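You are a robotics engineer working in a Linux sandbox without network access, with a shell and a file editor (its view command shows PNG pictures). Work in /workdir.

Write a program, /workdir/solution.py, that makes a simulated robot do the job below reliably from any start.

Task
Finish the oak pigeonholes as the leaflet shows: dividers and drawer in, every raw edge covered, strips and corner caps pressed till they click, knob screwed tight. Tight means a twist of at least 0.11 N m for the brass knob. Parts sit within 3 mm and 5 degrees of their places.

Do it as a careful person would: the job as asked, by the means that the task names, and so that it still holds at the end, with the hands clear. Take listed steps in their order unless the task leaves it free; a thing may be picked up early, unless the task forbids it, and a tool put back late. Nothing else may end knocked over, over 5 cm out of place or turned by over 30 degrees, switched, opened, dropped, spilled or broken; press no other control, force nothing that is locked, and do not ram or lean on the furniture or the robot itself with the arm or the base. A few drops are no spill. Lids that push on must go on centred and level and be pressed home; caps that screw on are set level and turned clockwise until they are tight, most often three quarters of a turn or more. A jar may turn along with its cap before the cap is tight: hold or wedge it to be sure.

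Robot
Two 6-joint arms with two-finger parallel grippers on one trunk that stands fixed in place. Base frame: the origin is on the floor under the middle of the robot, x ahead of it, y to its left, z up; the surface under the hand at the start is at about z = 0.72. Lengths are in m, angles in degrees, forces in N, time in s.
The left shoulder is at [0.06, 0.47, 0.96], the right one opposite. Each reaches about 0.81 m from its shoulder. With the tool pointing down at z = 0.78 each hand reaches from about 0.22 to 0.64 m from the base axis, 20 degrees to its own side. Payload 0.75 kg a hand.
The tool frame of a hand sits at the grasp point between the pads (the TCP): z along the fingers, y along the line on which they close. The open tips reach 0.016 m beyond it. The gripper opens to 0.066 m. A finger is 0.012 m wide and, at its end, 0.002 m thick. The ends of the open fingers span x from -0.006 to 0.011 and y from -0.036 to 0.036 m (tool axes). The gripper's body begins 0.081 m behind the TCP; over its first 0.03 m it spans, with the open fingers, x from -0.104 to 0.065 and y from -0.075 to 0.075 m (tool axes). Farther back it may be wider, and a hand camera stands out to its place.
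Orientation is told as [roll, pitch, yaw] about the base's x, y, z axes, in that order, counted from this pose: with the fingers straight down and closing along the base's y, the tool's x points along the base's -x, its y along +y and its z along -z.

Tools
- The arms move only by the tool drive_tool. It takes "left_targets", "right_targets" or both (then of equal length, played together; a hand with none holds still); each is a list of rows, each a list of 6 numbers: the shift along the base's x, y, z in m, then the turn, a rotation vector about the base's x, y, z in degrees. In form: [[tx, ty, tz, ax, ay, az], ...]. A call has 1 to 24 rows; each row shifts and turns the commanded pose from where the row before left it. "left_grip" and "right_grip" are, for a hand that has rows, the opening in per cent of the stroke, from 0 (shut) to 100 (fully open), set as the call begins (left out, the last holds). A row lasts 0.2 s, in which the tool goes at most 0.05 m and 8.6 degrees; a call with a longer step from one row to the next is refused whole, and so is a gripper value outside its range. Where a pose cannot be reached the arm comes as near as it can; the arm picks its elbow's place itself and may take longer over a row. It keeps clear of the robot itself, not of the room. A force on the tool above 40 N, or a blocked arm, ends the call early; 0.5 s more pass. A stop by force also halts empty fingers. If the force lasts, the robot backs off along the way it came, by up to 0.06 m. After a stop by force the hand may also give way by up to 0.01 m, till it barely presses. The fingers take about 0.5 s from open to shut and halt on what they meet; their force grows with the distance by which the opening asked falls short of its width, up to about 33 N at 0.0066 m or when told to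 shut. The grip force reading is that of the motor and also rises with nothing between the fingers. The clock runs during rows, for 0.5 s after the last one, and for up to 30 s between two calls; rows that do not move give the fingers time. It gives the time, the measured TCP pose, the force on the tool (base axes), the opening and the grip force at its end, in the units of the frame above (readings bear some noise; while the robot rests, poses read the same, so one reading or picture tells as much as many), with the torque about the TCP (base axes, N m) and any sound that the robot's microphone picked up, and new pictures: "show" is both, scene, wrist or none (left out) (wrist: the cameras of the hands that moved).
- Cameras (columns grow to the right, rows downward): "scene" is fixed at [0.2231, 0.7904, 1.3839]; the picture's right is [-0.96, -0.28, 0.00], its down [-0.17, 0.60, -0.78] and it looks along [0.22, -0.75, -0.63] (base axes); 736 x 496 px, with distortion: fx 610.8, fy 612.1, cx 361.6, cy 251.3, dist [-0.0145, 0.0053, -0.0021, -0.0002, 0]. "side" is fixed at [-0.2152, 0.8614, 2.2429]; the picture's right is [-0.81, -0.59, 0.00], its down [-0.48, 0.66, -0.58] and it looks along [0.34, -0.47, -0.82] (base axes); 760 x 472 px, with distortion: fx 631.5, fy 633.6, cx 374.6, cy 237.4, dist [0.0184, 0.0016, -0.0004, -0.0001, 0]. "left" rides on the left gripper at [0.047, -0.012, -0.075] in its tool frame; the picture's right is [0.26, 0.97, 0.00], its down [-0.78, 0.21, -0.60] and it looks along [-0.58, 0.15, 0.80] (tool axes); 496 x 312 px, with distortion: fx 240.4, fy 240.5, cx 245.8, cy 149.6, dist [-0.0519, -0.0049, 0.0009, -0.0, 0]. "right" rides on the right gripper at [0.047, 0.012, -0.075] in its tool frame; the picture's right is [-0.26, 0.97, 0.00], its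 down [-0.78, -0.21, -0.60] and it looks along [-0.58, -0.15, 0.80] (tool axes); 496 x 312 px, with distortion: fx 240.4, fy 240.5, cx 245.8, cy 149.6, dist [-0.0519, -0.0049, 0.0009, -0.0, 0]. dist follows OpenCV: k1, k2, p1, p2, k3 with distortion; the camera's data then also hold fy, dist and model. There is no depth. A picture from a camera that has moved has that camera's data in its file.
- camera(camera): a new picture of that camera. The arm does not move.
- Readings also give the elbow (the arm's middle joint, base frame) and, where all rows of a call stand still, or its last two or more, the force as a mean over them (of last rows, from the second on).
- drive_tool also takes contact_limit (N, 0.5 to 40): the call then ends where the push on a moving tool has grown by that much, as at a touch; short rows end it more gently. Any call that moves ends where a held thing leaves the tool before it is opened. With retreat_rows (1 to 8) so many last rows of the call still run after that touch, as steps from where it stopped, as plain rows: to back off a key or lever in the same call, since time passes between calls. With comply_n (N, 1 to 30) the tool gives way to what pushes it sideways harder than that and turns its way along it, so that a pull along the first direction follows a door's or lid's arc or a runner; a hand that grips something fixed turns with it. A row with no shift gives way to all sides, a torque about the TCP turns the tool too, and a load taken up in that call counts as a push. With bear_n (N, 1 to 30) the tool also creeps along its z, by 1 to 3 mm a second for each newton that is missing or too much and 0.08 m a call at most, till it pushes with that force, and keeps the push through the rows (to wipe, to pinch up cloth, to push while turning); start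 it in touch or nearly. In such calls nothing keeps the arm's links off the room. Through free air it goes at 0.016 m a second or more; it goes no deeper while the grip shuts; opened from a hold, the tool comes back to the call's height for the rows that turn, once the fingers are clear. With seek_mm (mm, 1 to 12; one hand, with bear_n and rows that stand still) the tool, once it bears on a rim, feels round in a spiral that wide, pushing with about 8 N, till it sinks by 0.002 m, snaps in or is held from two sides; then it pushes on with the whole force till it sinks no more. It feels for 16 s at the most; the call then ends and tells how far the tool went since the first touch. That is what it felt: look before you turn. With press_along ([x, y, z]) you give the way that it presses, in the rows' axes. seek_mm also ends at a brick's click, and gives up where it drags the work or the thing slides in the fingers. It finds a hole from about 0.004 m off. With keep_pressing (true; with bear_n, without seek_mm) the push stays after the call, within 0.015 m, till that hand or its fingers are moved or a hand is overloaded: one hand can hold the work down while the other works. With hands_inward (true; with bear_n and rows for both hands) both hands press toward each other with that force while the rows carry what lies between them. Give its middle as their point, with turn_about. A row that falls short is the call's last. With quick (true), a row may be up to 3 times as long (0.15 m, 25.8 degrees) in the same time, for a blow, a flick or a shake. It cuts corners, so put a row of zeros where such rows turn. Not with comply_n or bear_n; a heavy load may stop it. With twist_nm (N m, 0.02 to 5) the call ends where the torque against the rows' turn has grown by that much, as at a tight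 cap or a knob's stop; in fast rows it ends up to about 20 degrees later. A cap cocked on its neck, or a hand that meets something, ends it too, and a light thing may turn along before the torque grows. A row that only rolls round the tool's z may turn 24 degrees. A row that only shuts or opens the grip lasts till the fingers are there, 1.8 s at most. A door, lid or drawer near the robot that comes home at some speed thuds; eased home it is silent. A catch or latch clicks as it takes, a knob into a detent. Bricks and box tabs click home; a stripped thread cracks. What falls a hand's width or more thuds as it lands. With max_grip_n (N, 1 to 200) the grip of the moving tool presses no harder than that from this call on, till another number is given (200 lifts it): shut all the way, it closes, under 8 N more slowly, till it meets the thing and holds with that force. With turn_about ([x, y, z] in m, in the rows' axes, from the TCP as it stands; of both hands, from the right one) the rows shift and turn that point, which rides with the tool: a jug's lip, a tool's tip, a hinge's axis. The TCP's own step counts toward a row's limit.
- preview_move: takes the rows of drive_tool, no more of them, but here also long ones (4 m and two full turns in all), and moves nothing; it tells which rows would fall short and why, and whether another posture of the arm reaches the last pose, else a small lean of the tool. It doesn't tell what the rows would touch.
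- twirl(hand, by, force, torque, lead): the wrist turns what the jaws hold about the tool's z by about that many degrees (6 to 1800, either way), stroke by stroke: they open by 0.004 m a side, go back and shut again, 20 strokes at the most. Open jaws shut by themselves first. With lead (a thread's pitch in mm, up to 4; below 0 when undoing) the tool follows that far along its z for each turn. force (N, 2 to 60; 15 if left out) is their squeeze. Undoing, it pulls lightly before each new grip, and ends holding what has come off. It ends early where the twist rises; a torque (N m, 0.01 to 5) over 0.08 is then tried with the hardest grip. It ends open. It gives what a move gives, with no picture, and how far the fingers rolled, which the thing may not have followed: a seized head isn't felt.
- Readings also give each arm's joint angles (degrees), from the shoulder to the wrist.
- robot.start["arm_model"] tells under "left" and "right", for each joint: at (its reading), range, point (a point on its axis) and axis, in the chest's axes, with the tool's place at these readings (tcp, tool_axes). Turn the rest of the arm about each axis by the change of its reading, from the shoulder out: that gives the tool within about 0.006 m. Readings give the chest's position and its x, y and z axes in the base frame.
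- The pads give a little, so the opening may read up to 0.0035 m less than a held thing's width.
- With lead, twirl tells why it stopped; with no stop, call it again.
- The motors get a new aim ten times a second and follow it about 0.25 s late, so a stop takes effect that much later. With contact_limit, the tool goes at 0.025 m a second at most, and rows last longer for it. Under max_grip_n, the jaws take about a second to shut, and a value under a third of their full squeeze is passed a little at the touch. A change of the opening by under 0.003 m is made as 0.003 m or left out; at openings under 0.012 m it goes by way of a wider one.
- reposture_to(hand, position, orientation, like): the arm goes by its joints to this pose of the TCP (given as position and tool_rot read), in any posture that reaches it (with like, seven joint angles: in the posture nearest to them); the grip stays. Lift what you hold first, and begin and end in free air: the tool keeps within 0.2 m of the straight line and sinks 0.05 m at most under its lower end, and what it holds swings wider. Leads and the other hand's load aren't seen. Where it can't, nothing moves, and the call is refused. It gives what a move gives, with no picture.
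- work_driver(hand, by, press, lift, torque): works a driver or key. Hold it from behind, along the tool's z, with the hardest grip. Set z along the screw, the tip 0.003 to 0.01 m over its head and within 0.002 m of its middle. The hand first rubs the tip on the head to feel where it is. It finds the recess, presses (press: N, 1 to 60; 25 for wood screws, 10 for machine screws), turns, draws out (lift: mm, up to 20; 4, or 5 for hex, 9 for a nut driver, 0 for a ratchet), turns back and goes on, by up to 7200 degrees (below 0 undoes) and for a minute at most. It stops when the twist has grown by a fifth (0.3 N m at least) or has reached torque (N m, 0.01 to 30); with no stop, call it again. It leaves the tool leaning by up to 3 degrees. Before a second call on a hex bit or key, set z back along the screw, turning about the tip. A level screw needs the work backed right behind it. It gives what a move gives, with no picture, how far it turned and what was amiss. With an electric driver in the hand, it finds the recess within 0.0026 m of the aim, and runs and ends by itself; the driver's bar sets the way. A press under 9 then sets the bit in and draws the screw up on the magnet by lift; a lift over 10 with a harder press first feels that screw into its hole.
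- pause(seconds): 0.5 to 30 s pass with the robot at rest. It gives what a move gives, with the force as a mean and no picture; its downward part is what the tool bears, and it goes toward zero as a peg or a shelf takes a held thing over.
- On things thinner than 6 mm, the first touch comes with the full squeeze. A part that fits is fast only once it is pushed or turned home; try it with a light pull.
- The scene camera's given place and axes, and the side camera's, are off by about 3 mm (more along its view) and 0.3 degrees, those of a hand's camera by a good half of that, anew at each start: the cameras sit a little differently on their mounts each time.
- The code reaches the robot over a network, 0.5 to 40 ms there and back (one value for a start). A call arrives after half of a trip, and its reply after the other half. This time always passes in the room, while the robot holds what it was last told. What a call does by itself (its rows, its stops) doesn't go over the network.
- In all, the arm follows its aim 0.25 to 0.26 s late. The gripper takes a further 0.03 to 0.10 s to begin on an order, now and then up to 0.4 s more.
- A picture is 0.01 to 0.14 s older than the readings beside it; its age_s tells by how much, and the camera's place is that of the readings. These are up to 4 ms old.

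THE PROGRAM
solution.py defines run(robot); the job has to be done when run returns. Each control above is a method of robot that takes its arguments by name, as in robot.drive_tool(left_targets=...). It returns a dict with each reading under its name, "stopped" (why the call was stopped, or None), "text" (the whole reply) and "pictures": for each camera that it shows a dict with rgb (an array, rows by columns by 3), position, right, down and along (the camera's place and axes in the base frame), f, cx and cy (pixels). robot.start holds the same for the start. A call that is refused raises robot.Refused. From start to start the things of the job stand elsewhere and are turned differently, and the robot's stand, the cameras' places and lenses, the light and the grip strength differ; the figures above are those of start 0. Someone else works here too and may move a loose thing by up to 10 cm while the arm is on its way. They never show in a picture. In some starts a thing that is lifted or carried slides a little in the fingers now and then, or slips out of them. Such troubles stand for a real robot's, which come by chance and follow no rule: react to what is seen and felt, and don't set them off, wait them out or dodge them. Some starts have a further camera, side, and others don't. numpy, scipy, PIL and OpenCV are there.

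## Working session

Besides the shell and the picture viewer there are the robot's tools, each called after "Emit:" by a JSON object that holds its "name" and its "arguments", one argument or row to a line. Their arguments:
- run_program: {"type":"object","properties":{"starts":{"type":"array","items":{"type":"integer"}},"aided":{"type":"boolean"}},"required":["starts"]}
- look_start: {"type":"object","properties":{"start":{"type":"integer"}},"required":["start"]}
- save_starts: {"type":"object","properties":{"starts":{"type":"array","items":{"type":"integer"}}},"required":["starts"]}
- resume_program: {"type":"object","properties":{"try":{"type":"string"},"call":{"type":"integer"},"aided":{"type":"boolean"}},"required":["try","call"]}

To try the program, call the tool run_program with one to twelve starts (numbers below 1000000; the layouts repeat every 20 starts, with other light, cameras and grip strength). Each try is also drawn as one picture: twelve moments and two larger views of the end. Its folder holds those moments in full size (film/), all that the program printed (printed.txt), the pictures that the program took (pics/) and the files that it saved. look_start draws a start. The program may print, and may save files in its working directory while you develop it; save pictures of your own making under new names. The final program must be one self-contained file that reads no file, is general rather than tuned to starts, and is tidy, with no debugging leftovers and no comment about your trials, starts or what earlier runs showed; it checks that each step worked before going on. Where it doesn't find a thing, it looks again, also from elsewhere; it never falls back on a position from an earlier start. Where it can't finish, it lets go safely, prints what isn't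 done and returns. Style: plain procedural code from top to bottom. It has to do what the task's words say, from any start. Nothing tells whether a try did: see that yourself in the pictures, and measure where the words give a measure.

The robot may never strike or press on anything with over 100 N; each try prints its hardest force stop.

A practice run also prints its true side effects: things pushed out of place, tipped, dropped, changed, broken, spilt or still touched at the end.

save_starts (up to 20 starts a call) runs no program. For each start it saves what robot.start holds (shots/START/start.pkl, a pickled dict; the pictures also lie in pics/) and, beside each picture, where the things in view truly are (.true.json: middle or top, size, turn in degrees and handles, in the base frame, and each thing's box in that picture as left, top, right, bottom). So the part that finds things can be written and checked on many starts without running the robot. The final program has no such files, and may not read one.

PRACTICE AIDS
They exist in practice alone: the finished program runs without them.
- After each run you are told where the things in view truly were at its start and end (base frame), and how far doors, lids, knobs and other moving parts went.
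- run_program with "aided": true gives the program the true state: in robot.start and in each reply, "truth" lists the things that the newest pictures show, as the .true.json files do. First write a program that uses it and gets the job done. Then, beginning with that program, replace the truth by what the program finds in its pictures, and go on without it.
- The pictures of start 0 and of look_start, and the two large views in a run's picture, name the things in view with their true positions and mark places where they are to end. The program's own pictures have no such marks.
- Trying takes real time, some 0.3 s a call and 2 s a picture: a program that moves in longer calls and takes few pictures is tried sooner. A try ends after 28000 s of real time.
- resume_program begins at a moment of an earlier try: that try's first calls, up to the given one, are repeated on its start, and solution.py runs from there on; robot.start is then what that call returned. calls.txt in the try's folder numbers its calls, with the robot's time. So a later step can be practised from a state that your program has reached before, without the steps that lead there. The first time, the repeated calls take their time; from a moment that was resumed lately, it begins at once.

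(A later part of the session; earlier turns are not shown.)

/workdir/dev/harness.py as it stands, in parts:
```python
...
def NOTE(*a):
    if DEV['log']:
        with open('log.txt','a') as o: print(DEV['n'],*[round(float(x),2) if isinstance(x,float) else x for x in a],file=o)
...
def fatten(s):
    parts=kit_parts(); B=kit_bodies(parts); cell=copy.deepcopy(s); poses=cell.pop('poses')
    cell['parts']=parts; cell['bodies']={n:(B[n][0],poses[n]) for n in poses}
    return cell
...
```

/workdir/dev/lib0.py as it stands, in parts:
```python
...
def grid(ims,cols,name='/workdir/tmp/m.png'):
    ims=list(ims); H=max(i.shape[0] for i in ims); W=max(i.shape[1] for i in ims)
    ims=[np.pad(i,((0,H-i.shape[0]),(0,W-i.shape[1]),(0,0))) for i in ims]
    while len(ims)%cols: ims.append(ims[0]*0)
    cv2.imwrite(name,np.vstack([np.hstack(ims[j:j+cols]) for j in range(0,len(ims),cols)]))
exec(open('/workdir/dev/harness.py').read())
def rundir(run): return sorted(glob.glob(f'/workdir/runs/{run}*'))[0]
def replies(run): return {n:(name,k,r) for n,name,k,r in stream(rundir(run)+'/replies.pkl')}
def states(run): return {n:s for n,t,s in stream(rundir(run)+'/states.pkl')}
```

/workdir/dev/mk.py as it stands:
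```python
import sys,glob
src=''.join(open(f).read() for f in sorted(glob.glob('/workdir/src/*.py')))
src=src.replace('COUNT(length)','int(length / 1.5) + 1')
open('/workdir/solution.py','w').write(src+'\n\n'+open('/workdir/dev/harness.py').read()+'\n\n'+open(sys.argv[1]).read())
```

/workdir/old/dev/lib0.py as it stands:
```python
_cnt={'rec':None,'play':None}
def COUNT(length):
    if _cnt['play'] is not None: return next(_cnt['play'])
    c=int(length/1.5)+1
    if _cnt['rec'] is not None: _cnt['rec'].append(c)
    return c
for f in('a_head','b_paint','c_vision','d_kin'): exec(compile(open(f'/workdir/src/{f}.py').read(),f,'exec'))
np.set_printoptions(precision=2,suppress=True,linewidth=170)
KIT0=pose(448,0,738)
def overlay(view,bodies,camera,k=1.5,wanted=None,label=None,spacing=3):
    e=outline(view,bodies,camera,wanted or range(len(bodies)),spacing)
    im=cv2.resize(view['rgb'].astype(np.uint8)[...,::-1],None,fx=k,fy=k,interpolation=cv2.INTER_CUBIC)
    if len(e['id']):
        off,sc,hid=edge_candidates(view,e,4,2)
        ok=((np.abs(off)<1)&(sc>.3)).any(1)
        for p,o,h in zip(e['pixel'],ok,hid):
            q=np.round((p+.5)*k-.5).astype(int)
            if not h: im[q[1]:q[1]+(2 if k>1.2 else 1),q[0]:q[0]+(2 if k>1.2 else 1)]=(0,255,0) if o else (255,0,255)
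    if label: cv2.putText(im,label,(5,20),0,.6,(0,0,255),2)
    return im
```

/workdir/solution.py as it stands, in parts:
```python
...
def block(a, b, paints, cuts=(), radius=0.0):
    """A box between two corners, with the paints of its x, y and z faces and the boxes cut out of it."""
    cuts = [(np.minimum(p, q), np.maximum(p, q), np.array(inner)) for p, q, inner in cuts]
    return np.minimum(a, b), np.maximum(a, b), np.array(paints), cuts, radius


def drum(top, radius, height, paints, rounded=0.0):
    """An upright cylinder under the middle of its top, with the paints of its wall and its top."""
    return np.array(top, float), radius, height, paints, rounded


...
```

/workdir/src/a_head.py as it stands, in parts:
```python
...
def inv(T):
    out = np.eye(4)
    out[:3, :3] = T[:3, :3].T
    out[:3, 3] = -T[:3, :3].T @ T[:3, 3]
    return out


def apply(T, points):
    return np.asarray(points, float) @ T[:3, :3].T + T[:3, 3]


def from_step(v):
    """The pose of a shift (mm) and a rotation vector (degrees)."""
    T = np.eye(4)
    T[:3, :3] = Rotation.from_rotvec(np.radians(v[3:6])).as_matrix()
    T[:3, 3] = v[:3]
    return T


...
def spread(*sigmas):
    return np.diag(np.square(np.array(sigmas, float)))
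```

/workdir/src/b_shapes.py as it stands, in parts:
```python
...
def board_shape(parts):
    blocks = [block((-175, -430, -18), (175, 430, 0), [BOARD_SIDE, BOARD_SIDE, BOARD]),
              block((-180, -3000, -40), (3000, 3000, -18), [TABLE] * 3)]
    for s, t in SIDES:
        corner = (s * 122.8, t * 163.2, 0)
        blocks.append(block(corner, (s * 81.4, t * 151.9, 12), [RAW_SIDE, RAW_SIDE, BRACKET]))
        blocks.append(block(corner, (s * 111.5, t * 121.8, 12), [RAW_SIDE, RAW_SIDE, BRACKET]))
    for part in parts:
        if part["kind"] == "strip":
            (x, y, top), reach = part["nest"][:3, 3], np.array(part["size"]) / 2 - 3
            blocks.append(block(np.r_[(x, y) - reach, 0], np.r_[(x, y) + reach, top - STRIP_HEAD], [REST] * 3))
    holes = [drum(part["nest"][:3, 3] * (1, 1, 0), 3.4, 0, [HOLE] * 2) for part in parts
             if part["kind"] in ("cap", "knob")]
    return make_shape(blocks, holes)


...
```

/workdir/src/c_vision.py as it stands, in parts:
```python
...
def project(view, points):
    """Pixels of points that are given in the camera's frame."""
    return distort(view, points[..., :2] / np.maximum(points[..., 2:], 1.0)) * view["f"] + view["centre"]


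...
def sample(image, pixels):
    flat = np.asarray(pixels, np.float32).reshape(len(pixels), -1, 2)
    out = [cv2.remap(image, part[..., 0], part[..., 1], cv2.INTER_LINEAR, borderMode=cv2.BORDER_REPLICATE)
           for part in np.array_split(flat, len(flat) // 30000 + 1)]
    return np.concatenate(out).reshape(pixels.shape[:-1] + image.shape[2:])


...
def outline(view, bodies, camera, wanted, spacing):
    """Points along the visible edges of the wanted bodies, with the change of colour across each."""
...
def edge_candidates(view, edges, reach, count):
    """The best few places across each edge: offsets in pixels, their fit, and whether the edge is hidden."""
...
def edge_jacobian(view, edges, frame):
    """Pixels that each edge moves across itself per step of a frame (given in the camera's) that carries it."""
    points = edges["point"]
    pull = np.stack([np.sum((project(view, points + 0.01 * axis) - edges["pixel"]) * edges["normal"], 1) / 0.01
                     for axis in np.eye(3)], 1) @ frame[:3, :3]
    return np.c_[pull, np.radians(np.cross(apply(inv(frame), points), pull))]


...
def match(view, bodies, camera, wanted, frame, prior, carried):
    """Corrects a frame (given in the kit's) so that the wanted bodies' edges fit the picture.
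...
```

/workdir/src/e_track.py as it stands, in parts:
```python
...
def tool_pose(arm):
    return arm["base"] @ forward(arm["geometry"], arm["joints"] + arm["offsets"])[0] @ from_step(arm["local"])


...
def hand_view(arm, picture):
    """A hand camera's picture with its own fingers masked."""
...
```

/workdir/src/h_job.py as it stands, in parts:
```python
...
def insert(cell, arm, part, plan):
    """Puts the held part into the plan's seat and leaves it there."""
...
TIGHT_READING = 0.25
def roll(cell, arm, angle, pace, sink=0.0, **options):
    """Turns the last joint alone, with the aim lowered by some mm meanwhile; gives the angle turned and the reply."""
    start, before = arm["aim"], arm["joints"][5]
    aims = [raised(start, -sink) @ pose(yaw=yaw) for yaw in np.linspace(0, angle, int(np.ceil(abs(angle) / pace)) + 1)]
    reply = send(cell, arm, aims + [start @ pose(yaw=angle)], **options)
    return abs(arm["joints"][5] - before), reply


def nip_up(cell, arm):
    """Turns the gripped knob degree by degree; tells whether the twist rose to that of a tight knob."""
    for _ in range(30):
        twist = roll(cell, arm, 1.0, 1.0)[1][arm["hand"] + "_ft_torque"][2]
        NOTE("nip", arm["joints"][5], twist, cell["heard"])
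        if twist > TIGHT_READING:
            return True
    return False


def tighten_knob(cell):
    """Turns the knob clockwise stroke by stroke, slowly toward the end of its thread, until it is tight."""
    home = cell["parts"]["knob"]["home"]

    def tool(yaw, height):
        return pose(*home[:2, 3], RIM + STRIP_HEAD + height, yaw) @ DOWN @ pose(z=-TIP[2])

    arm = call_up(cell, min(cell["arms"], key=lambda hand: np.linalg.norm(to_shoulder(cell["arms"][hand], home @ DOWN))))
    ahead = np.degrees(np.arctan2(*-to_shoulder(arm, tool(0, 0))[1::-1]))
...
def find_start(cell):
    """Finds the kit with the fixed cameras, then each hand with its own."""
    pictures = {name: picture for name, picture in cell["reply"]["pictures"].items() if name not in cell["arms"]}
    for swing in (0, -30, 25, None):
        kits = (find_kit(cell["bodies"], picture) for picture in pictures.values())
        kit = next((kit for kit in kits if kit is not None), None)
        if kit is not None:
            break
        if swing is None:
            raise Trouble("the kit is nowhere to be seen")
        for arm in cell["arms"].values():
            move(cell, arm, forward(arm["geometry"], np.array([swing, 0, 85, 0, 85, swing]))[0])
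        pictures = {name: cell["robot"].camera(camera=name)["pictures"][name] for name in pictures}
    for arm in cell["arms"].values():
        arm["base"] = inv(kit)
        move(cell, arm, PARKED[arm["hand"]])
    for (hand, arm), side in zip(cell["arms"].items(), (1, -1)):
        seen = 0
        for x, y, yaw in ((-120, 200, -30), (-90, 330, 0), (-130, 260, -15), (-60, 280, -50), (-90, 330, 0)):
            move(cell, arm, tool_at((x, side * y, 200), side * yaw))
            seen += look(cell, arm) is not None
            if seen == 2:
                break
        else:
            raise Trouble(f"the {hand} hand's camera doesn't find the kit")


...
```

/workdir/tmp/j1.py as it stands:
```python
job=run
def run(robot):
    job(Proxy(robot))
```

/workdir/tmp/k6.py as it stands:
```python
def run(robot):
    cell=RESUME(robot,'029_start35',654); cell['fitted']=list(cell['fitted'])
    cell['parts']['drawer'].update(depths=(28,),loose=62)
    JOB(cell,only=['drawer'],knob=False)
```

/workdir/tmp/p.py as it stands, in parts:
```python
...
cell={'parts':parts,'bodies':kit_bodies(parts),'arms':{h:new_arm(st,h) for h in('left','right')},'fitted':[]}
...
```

View /workdir/tmp/m1.png

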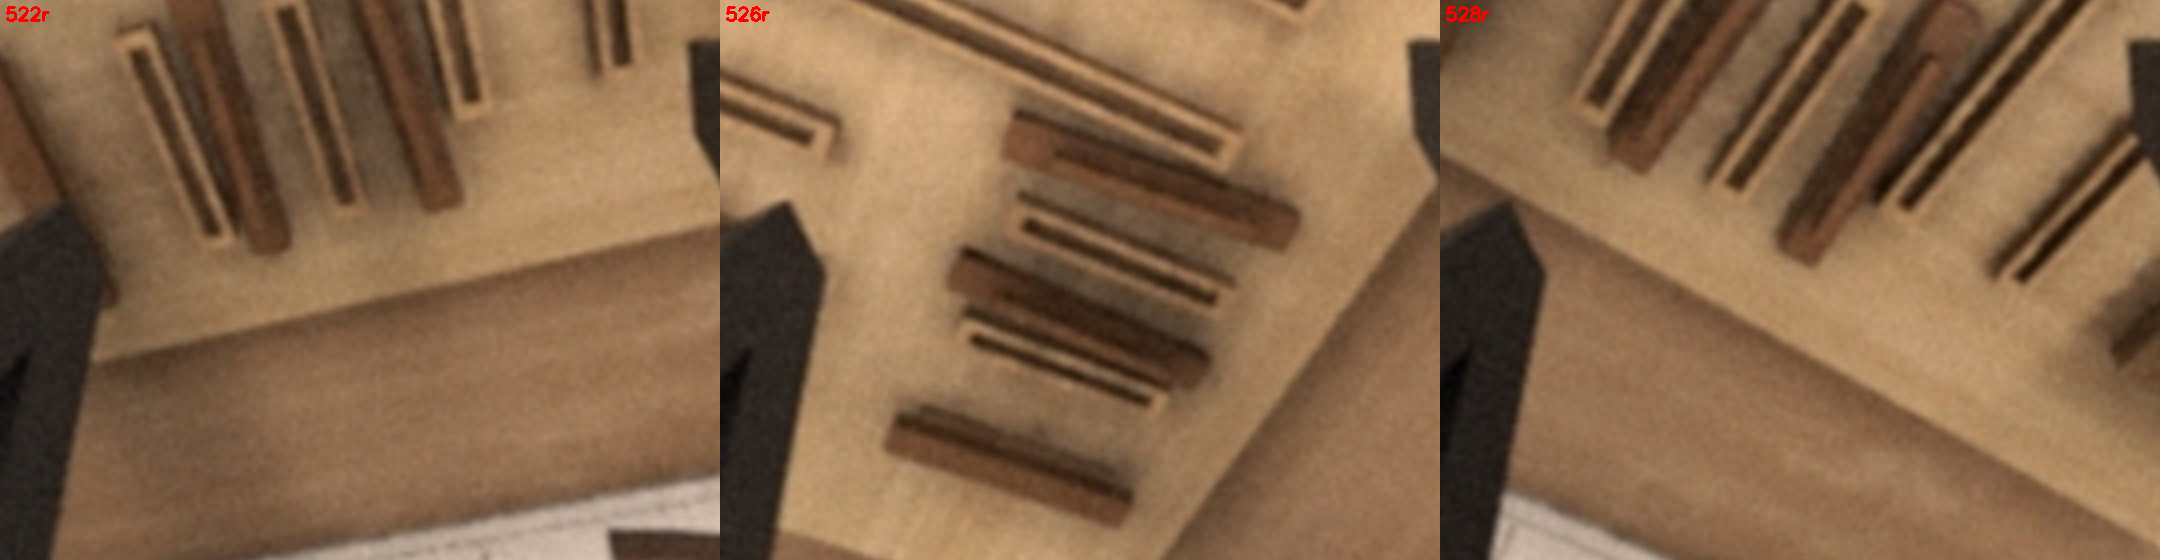

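View /workdir/tmp/m2.png

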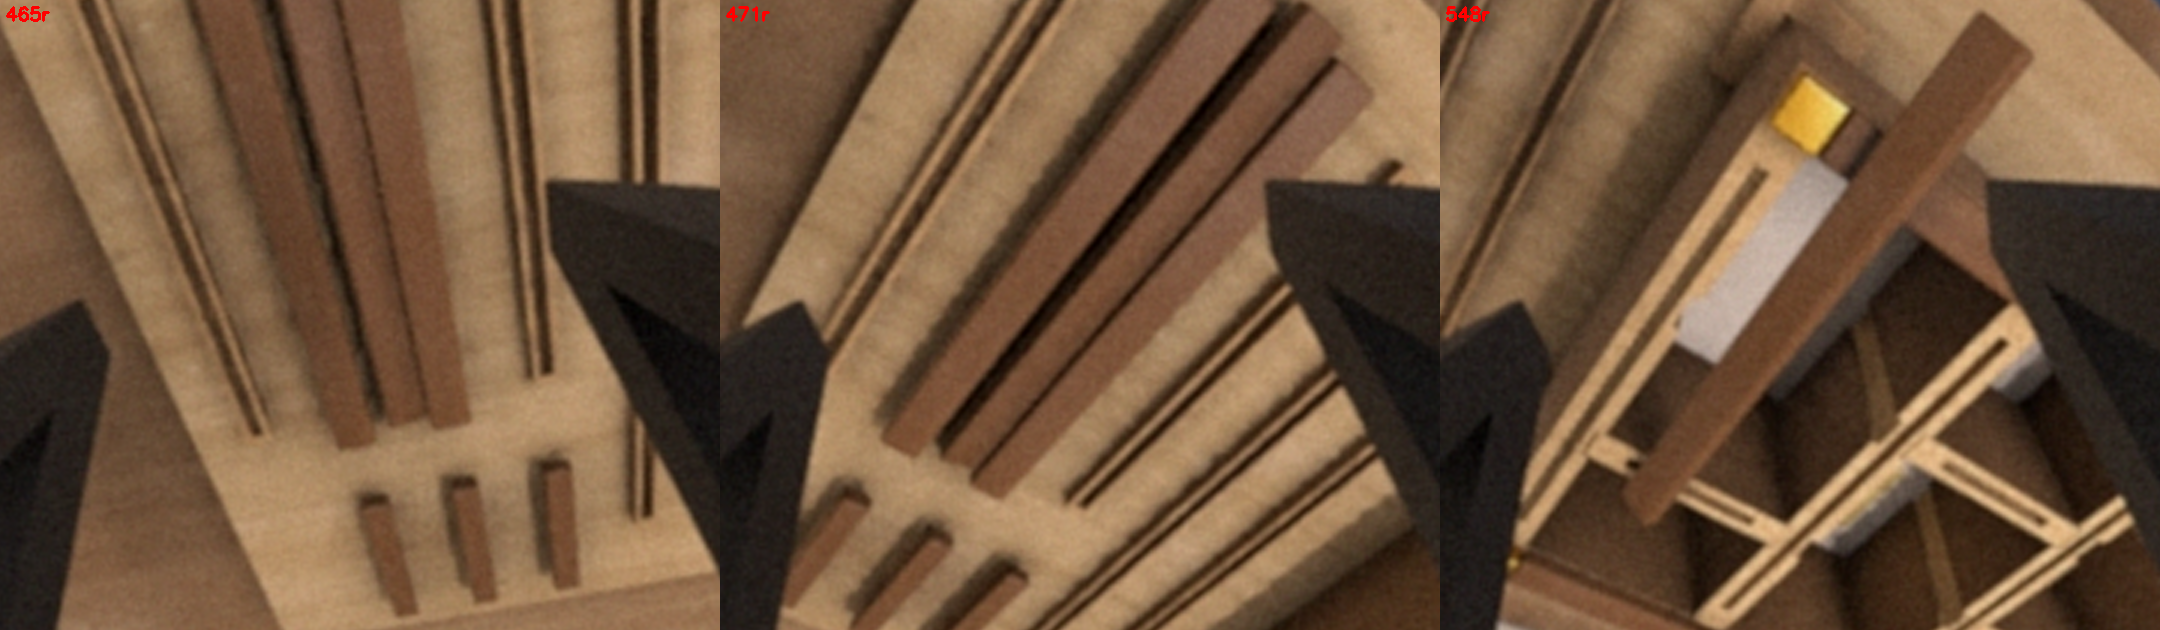

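```bash
cd /workdir; cat > tmp/a.py <<'E'
import sys; sys.path.insert(0,'/workdir/dev')
from lib0 import *
Rp=replies('033'); S=states('033')
def ortho(n,z,x0,x1,y0,y1,k=5):
    c=fatten(S[n]); h='right'; a=c['arms'][h]; v=hand_view(a,Rp[n][2]['pictures'][h]); cam=tool_pose(a)@a['mount']
    xs=np.arange(x0,x1,1/k); ys=np.arange(y0,y1,1/k)
    P=np.stack(np.broadcast_arrays(xs[None],ys[:,None],float(z)),-1)
    im=sample(v['rgb'],project(v,apply(inv(cam),P))).astype(np.uint8)[...,::-1].copy()
    for x in range(x0,x1,10): cv2.line(im,((x-x0)*k,0),((x-x0)*k,8),(255,255,255),1); cv2.putText(im,str(x),((x-x0)*k,20),0,.35,(255,255,255))
    for y in range(y0,y1,10): cv2.line(im,(0,(y-y0)*k),(8,(y-y0)*k),(255,255,255),1); cv2.putText(im,str(y),(10,(y-y0)*k+4),0,.35,(255,255,255))
    cv2.putText(im,f'{n} z{z}',(60,50),0,.6,(0,0,255),2)
    return im
grid([ortho(526,8,-10,160,-340,-190),ortho(528,8,-10,160,-340,-190),ortho(467,8,-170,0,-420,-270),ortho(544,8,-170,0,-340,-190)],2)
E
python3 tmp/a.py
```

```text
(no output)
```

View /workdir/tmp/m.png

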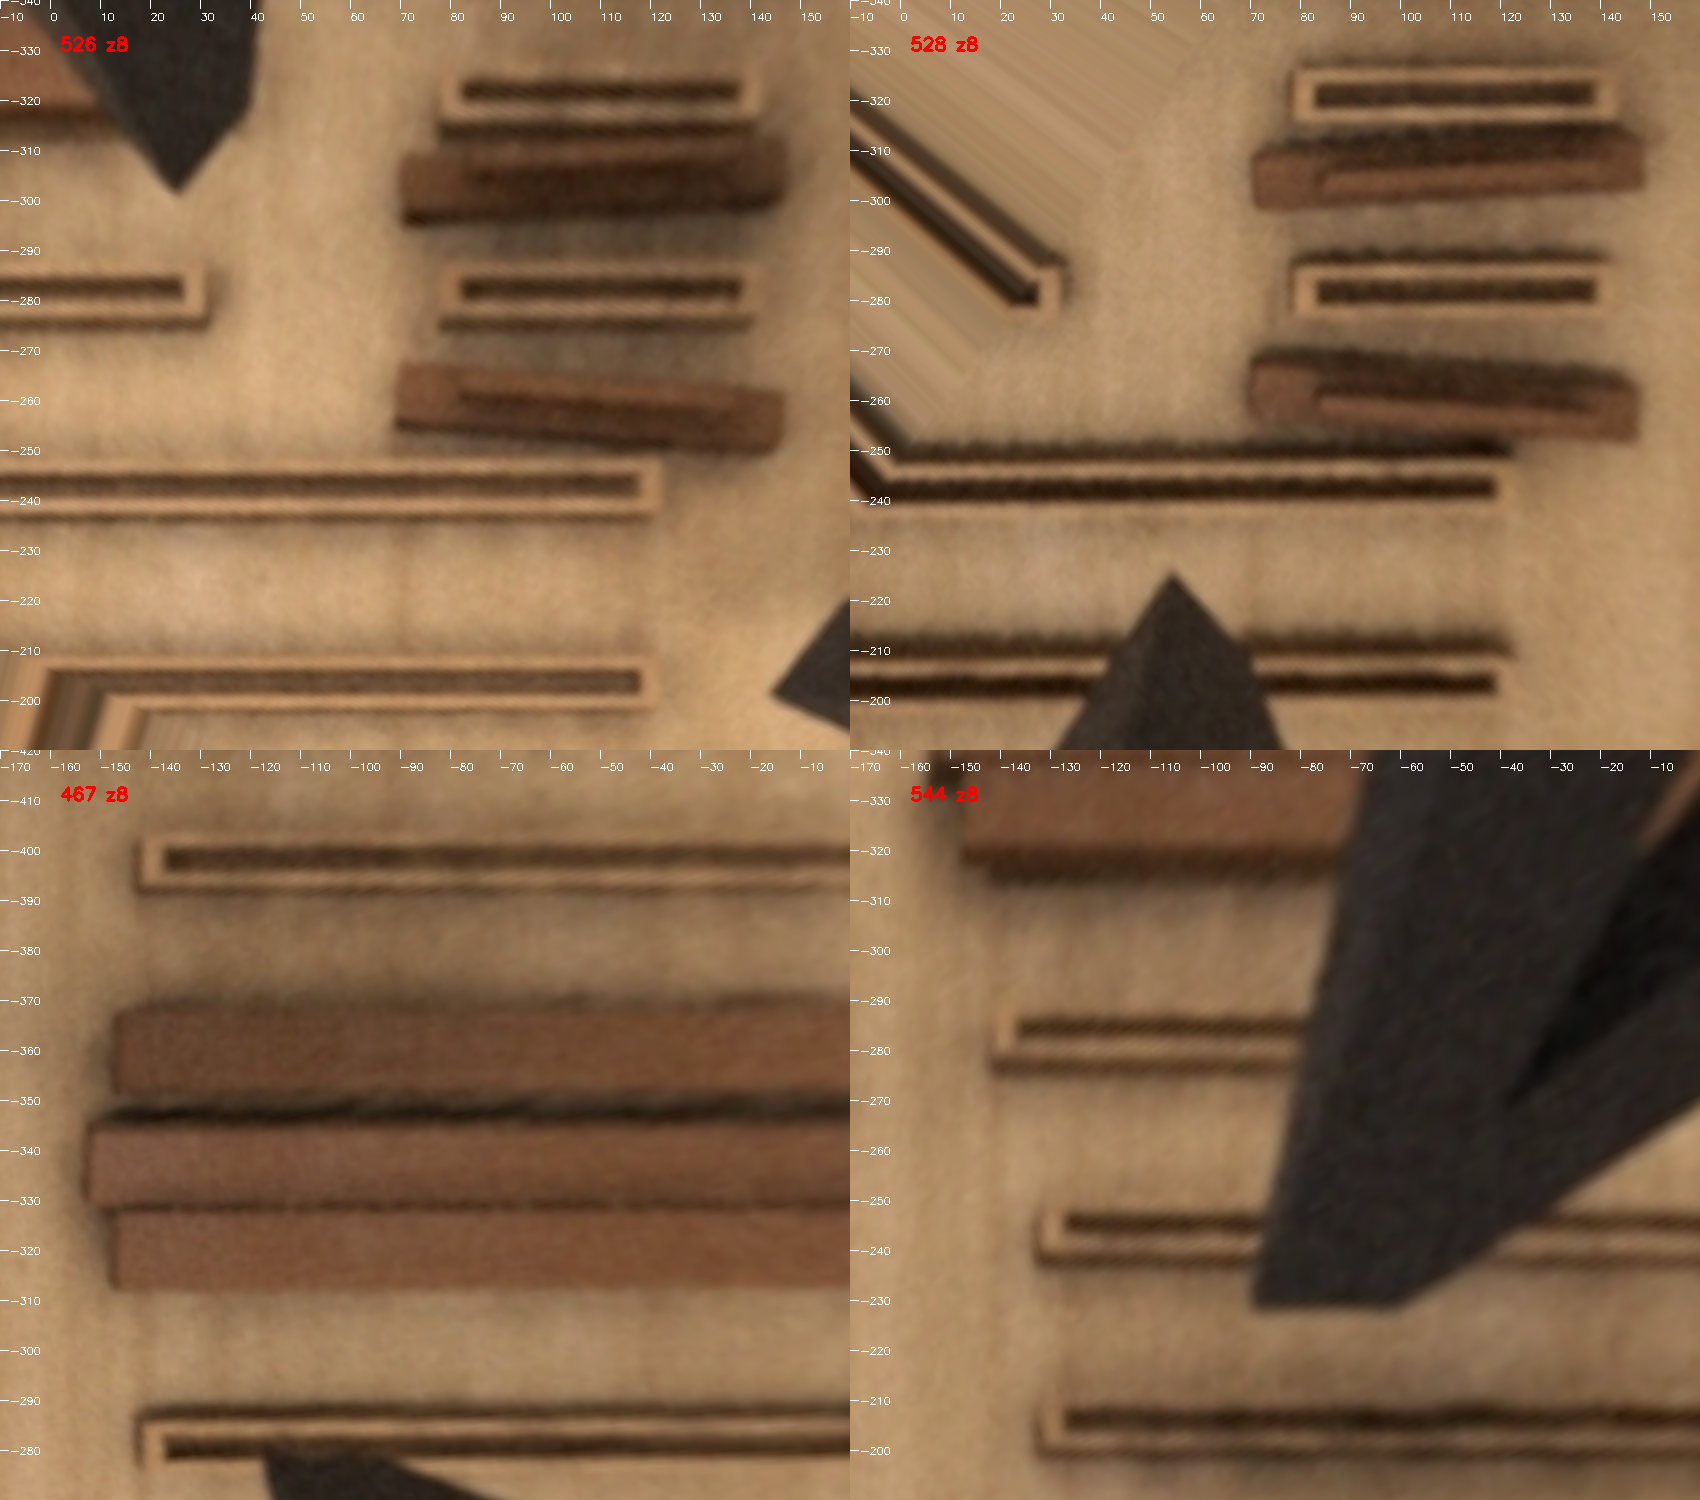

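```bash
cd /workdir; cat > tmp/a.py <<'E'
import sys; sys.path.insert(0,'/workdir/dev')
from lib0 import *
ims=[]
def show(rgb):
    L=np.log(cv2.GaussianBlur(rgb.astype(np.float32),(0,0),1.0)+6)
    red=(L[...,0]-L[...,1])-0.6*(L[...,1]-L[...,2]); yel=L[...,1]-L[...,2]
    ims.append(rgb[...,::-1]); ims.append(cv2.applyColorMap(np.clip((red+.1)/.4*255,0,255).astype(np.uint8),cv2.COLORMAP_TURBO)); ims.append(cv2.applyColorMap(np.clip(yel/1.4*255,0,255).astype(np.uint8),cv2.COLORMAP_TURBO))
Rp=replies('033')
for n in (465,528,548): show(Rp[n][2]['pictures']['right']['rgb'])
for run,lo in (('029_start38',595),('029_start37',170),('029_start40',400),('029_start41',420),('029_start35',175)):
    Rp=replies(run); n=min(k for k in Rp if k>=lo and Rp[k][2]['pictures']); show(list(Rp[n][2]['pictures'].values())[0]['rgb'])
ims=[cv2.resize(i,None,fx=.66,fy=.66,interpolation=cv2.INTER_AREA) for i in ims]
grid(ims,6)
E
python3 tmp/a.py
```

```text
(no output)
```

View /workdir/tmp/m.png

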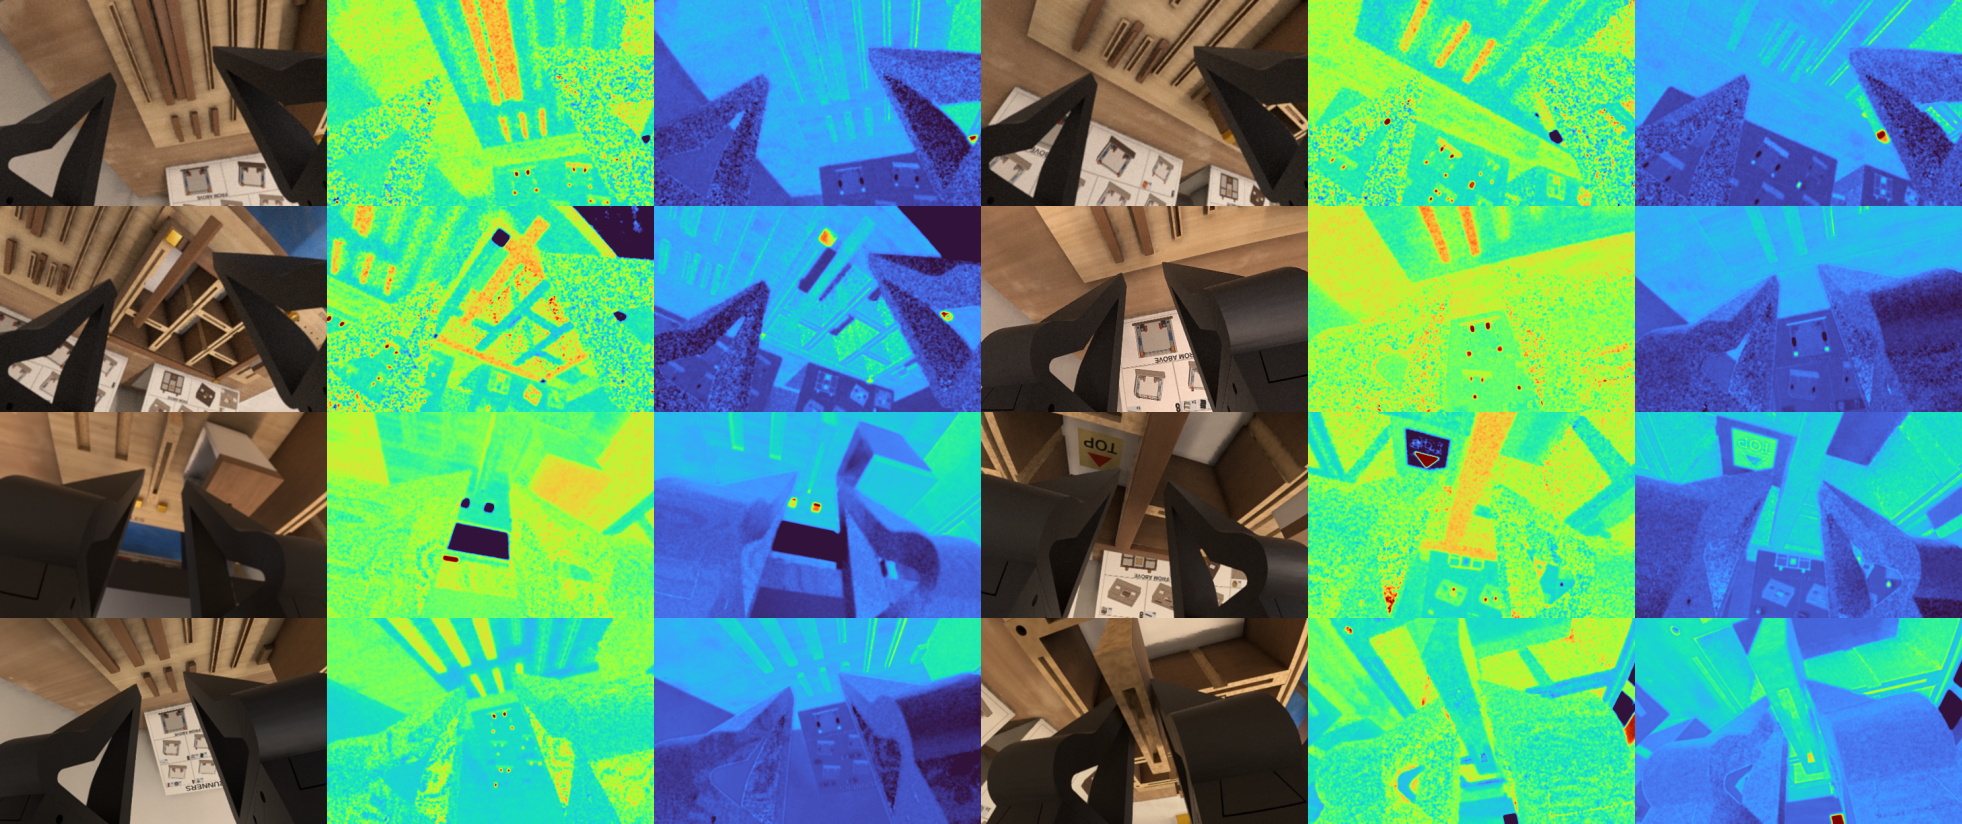

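```bash
cd /workdir; cp -r src old/src_ctx8; python3 - <<'E'
import re
p='src/b_shapes.py'; s=open(p).read()
old=s[s.index('            (x, y, top), reach = part["nest"]'):s.index('    holes = [drum(')]
new='''            middle, half = part["nest"][:3, 3] * (1, 1, 0), part["foot"][0] / 2
            slot = (middle + (-half - 1, -2.5, 0.5), middle + (half + 1, 2.5, 8), [REST] * 3)
            blocks.append(block(middle - (half + 5, 5, 0), middle + (half + 5, 5, 8), [REST, REST, BOARD], [slot]))
'''
open(p,'w').write(s.replace(old,new))
E
cat > tmp/a.py <<'E'
import sys; sys.path.insert(0,'/workdir/dev')
from lib0 import *
# residual of each family of trough edges after locating the camera on everything else
import collections
acc=collections.defaultdict(list)
for run,lo,hi in (('033',440,550),('029_start39',330,660),('029_start40',330,660),('029_start41',330,660)):
    Rp=replies(run); S=states(run)
    for n in sorted(S):
        if not lo<=n<=hi or n not in Rp or 'right' not in Rp[n][2]['pictures']: continue
        c=fatten(S[n]); a=c['arms']['right']
        if tool_pose(a)[1,3]>-190: continue
        v=hand_view(a,Rp[n][2]['pictures']['right']); cam=tool_pose(a)@a['mount']
        known=[k for k in c['bodies'] if k not in c['loose'] and k!=a['held']]
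        st,_,f,sh=match(v,c['bodies'],cam,known,cam,spread(1.5,1.5,1.5,.4,.4,.4),'camera'); cam=cam@from_step(st)
        if f<.5*sh: continue
        acc['fit'].append(f/sh); acc['st'].append(np.linalg.norm(st[:3]))
        e=outline(v,c['bodies'],cam,known,3); off,sc,hid=edge_candidates(v,e,4,1)
        J=edge_jacobian(v,e,inv(cam)); P=apply(cam,e['point'])
        for p,j,o,s,b in zip(P,J,off[:,0],sc[:,0],e['body']):
            if s>.4 and p[1]<-195 and abs(j[1])>abs(j[0])*2 and abs(j[1])>.7 and abs(o)<2.5:
                row=round((p[1]+205)/-39); dy=p[1]+205+39*row
                acc[(int(b>0),row,round(float(dy)*2)/2 if b==0 else int(np.sign(dy))*8,round(p[2]/8)*8)].append(o/j[1])
print('fit',np.mean(acc.pop('fit')),np.mean(acc.pop('st')))
for k in sorted(acc):
    if len(acc[k])>100: print(k,len(acc[k]),round(np.median(acc[k]),2),round(np.std(acc[k]),2))
E
time python3 tmp/a.py
```

```text
fit 0.7974558037113375 1.732322056191096
(0, 0, -5.0, 0) 872 -1.8 0.77
(0, 0, -5.0, 8) 1286 -0.24 0.17
(0, 0, -2.5, 8) 1384 -0.04 0.26
(0, 0, 2.5, 8) 1348 0.01 0.17
(0, 1, -5.0, 0) 731 -1.77 0.79
(0, 1, -5.0, 8) 1509 -0.13 0.15
(0, 1, -2.5, 8) 2379 -0.05 0.28
(0, 1, 2.5, 8) 2336 0.09 0.16
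(0, 1, 5.0, 0) 511 -0.09 0.14
(0, 1, 5.0, 8) 626 0.06 0.13
(0, 2, -5.0, 0) 243 -1.49 0.79
(0, 2, -5.0, 8) 1184 -0.07 0.39
(0, 2, -2.5, 8) 1660 0.01 0.3
(0, 2, 2.5, 8) 1669 0.14 0.28
(0, 2, 5.0, 0) 555 -0.16 0.23
(0, 2, 5.0, 8) 185 0.32 0.15
(0, 3, -5.0, 8) 667 -0.05 0.22
(0, 3, -2.5, 8) 566 -0.01 0.29
(0, 3, 2.5, 8) 717 0.2 0.22
(0, 3, 5.0, 0) 1026 -0.14 0.32
(0, 3, 5.0, 8) 228 -0.96 1.17
(0, 4, -5.0, 8) 164 -0.2 0.47
(0, 4, -2.5, 8) 169 -0.05 0.61
(0, 4, 2.5, 8) 230 0.07 0.29
(0, 4, 5.0, 0) 1266 -0.2 0.46
(0, 5, -2.5, 8) 485 -0.0 0.15
(0, 5, 2.5, 8) 502 -0.23 0.25
(0, 5, 5.0, 0) 859 -0.21 0.18
(0, 5, 5.0, 8) 425 0.25 0.23
(1, 0, -8, 16) 570 0.0 0.53
(1, 0, 8, 16) 269 0.04 0.38
(1, 1, -8, 16) 115 0.07 0.31
(1, 2, -8, 16) 1253 0.11 0.39
(1, 2, 8, 8) 487 -0.47 0.49
(1, 2, 8, 16) 197 0.09 0.33
(1, 3, -8, 16) 1730 0.08 0.42
(1, 3, 8, 8) 973 -0.49 0.78
(1, 3, 8, 16) 332 -0.06 0.37
(1, 4, -8, 16) 2702 0.06 0.56
(1, 4, 8, 8) 1419 -0.55 0.63
(1, 4, 8, 16) 652 0.03 0.58
(1, 5, -8, 16) 1515 0.08 0.46
(1, 5, 8, 8) 898 -0.38 0.62
(1, 5, 8, 16) 443 0.26 0.31
real	0m42.173s
user	0m41.736s
sys	0m0.307s
```

```bash
cd /workdir; python3 - <<'E'
p='src/b_shapes.py'; s=open(p).read()
s=s.replace("(-half - 1, -2.5, 0.5), middle + (half + 1, 2.5, 8)","(-half - 1, -2.6, 0.5), middle + (half + 1, 2.6, 8)").replace("middle - (half + 5, 5, 0), middle + (half + 5, 5, 8)","middle - (half + 5, 5.1, 0), middle + (half + 5, 5.1, 8)")
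open(p,'w').write(s)
p='src/h_job.py'; s=open(p).read()
old=s[s.index('    for _ in range(30):\n        twist = roll'):s.index('def tighten_knob')]
new='''    twists = []
    for _ in range(30):
        twists.append(roll(cell, arm, 1.0, 1.0)[1][arm["hand"] + "_ft_torque"][2])
        NOTE("nip", arm["joints"][5], twists[-1], cell["heard"])
        if twists[-1] > TIGHT_READING or np.sum(np.array(twists) > 0.8 * TIGHT_READING) > 7:
            return True
    return False


'''
open(p,'w').write(s.replace(old,new))
E
python3 tmp/p.py 2>&1 | tail -30 | cut -c1-150; python3 dev/mk.py tmp/j1.py
```

```text
left upright           0.63 ('left', 36, 0, 20, 0, 0, [385, 557]) [ 0.  47.5] ['3/9/71', '3/11/35', '3/17/23']
right upright          3.42 ('left', 36, 0, 5, 0, 180, [452, 543]) [-152.    0.] ['3/4/71', '3/14/57', '3/21/47']
right upright          0.33 ('right', 36, 180, 10, 0, 180, [487, 558]) [  0.  -47.5] ['3/18/61', '3/16/59', '3/20/49']
middle divider         0.74 ('left', 36, 0, 20, 0, 180, [470, 563]) [-32.   0.] ['3/14/62', '3/9/46', '3/21/35']
right divider          3.44 ('left', 36, 0, 5, 0, 180, [542, 543]) [-152.    0.] ['3/4/71', '3/18/55', '3/21/59']
right divider          0.32 ('right', 36, 180, 10, 0, 180, [487, 551]) [ 32.   -94.95] ['3/18/61', '3/16/59', '3/12/46']
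left divider           3.37 ('left', 22, 0, 5, -5, 180, [418, 582]) [32.   94.95] ['3/18/61', '3/7/55', '3/21/45']
far right cap          4.75 ('left', 7.7, 0, 0, 0, 270, [297, 462]) [-102.    142.45] ['3/4/71', '3/17/51', '3/21/28']
far right cap          1.63 ('right', 7.7, 180, 35, 0, 180, [561, 491]) [ 102.   -142.45] ['3/17/60', '3/17/44', '3/18/19', '3/10/38']
near right cap         3.25 ('left', 7.7, 270, 40, 0, 0, [282, 573]) [-102.   -142.45] ['3/12/61', '3/17/47', '3/22/20', '3/9/26']
far left cap           0.77 ('left', 7.7, 0, 15, 0, 0, [288, 567]) [102.   142.45] ['3/4/71', '3/16/24', '3/15/16', '3/9/55']
near left cap          0.19 ('left', 7.7, 0, 0, 0, 270, [358, 462]) [-102.    142.45] ['3/4/71', '3/11/54', '3/21/35', '3/10/51']
far strip              4.62 ('right', 6.4, 0, 40, -21, 0, [315, 579]) [102.   0.] ['3/11/51', '3/11/27', '4/33/20', '3/13/31']
near strip             0.13 ('right', 6.4, 0, 0, 0, 0, [464, 551]) [-102.    0.] ['3/4/71', '3/12/31', '3/20/50', '3/9/62']
left wall strip        6.06 ('right', 6.4, 0, 35, -7, 0, [273, 571]) [ 0.  47.5] ['3/4/71', '3/12/25', '3/20/21']
left wall strip        0.6 ('left', 6.4, 0, 15, 0, 0, [560, 491]) [  0.   142.45] ['3/16/57', '3/12/65', '3/9/42', '3/10/53']
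left upright strip     2.43 ('right', 6.4, 0, 35, -7, 0, [250, 571]) [ 0.  47.5] ['3/10/59', '3/10/20', '3/21/18', '3/12/43']
right upright strip    0.27 ('right', 6.4, 0, 10, 0, 0, [318, 550]) [  0.  -47.5] ['3/4/71', '3/15/39', '3/15/22', '3/11/66']
right wall strip       0.09 ('right', 6.4, 0, 0, 0, 0, [346, 513]) [   0.   -142.45] ['3/4/71', '3/14/53', '3/14/35', '3/10/56']
left divider strip     4.05 ('right', 6.4, 0, 10, -3, 0, [497, 559]) [-32.   0.] ['3/4/71', '3/9/56', '3/20/46']
left divider strip     0.71 ('left', 6.4, 180, 20, 0, 0, [555, 538]) [32.   94.95] ['3/17/65', '3/17/59', '3/8/47', '3/11/59']
middle divider strip   0.32 ('right', 6.4, 0, 10, -3, 0, [484, 559]) [-32.   0.] ['3/11/59', '3/9/57', '3/20/43', '3/10/60']
right divider strip    0.19 ('right', 6.4, 0, 5, 0, 0, [497, 555]) [ 32.   -94.95] ['3/4/71', '3/15/59', '3/20/50', '3/12/65']
drawer                 0.56 ('left', 28, 0, 15, 0, 0, [424, 563]) [-66.   0.] ['3/11/64', '3/8/50', '3/19/40', '3/9/59']
knob                   0.26 ('left', 9, 315, 15, 0, 0, [335, 544]) [-66.   0.] ['3/4/71', '3/10/37', '3/14/18']
```

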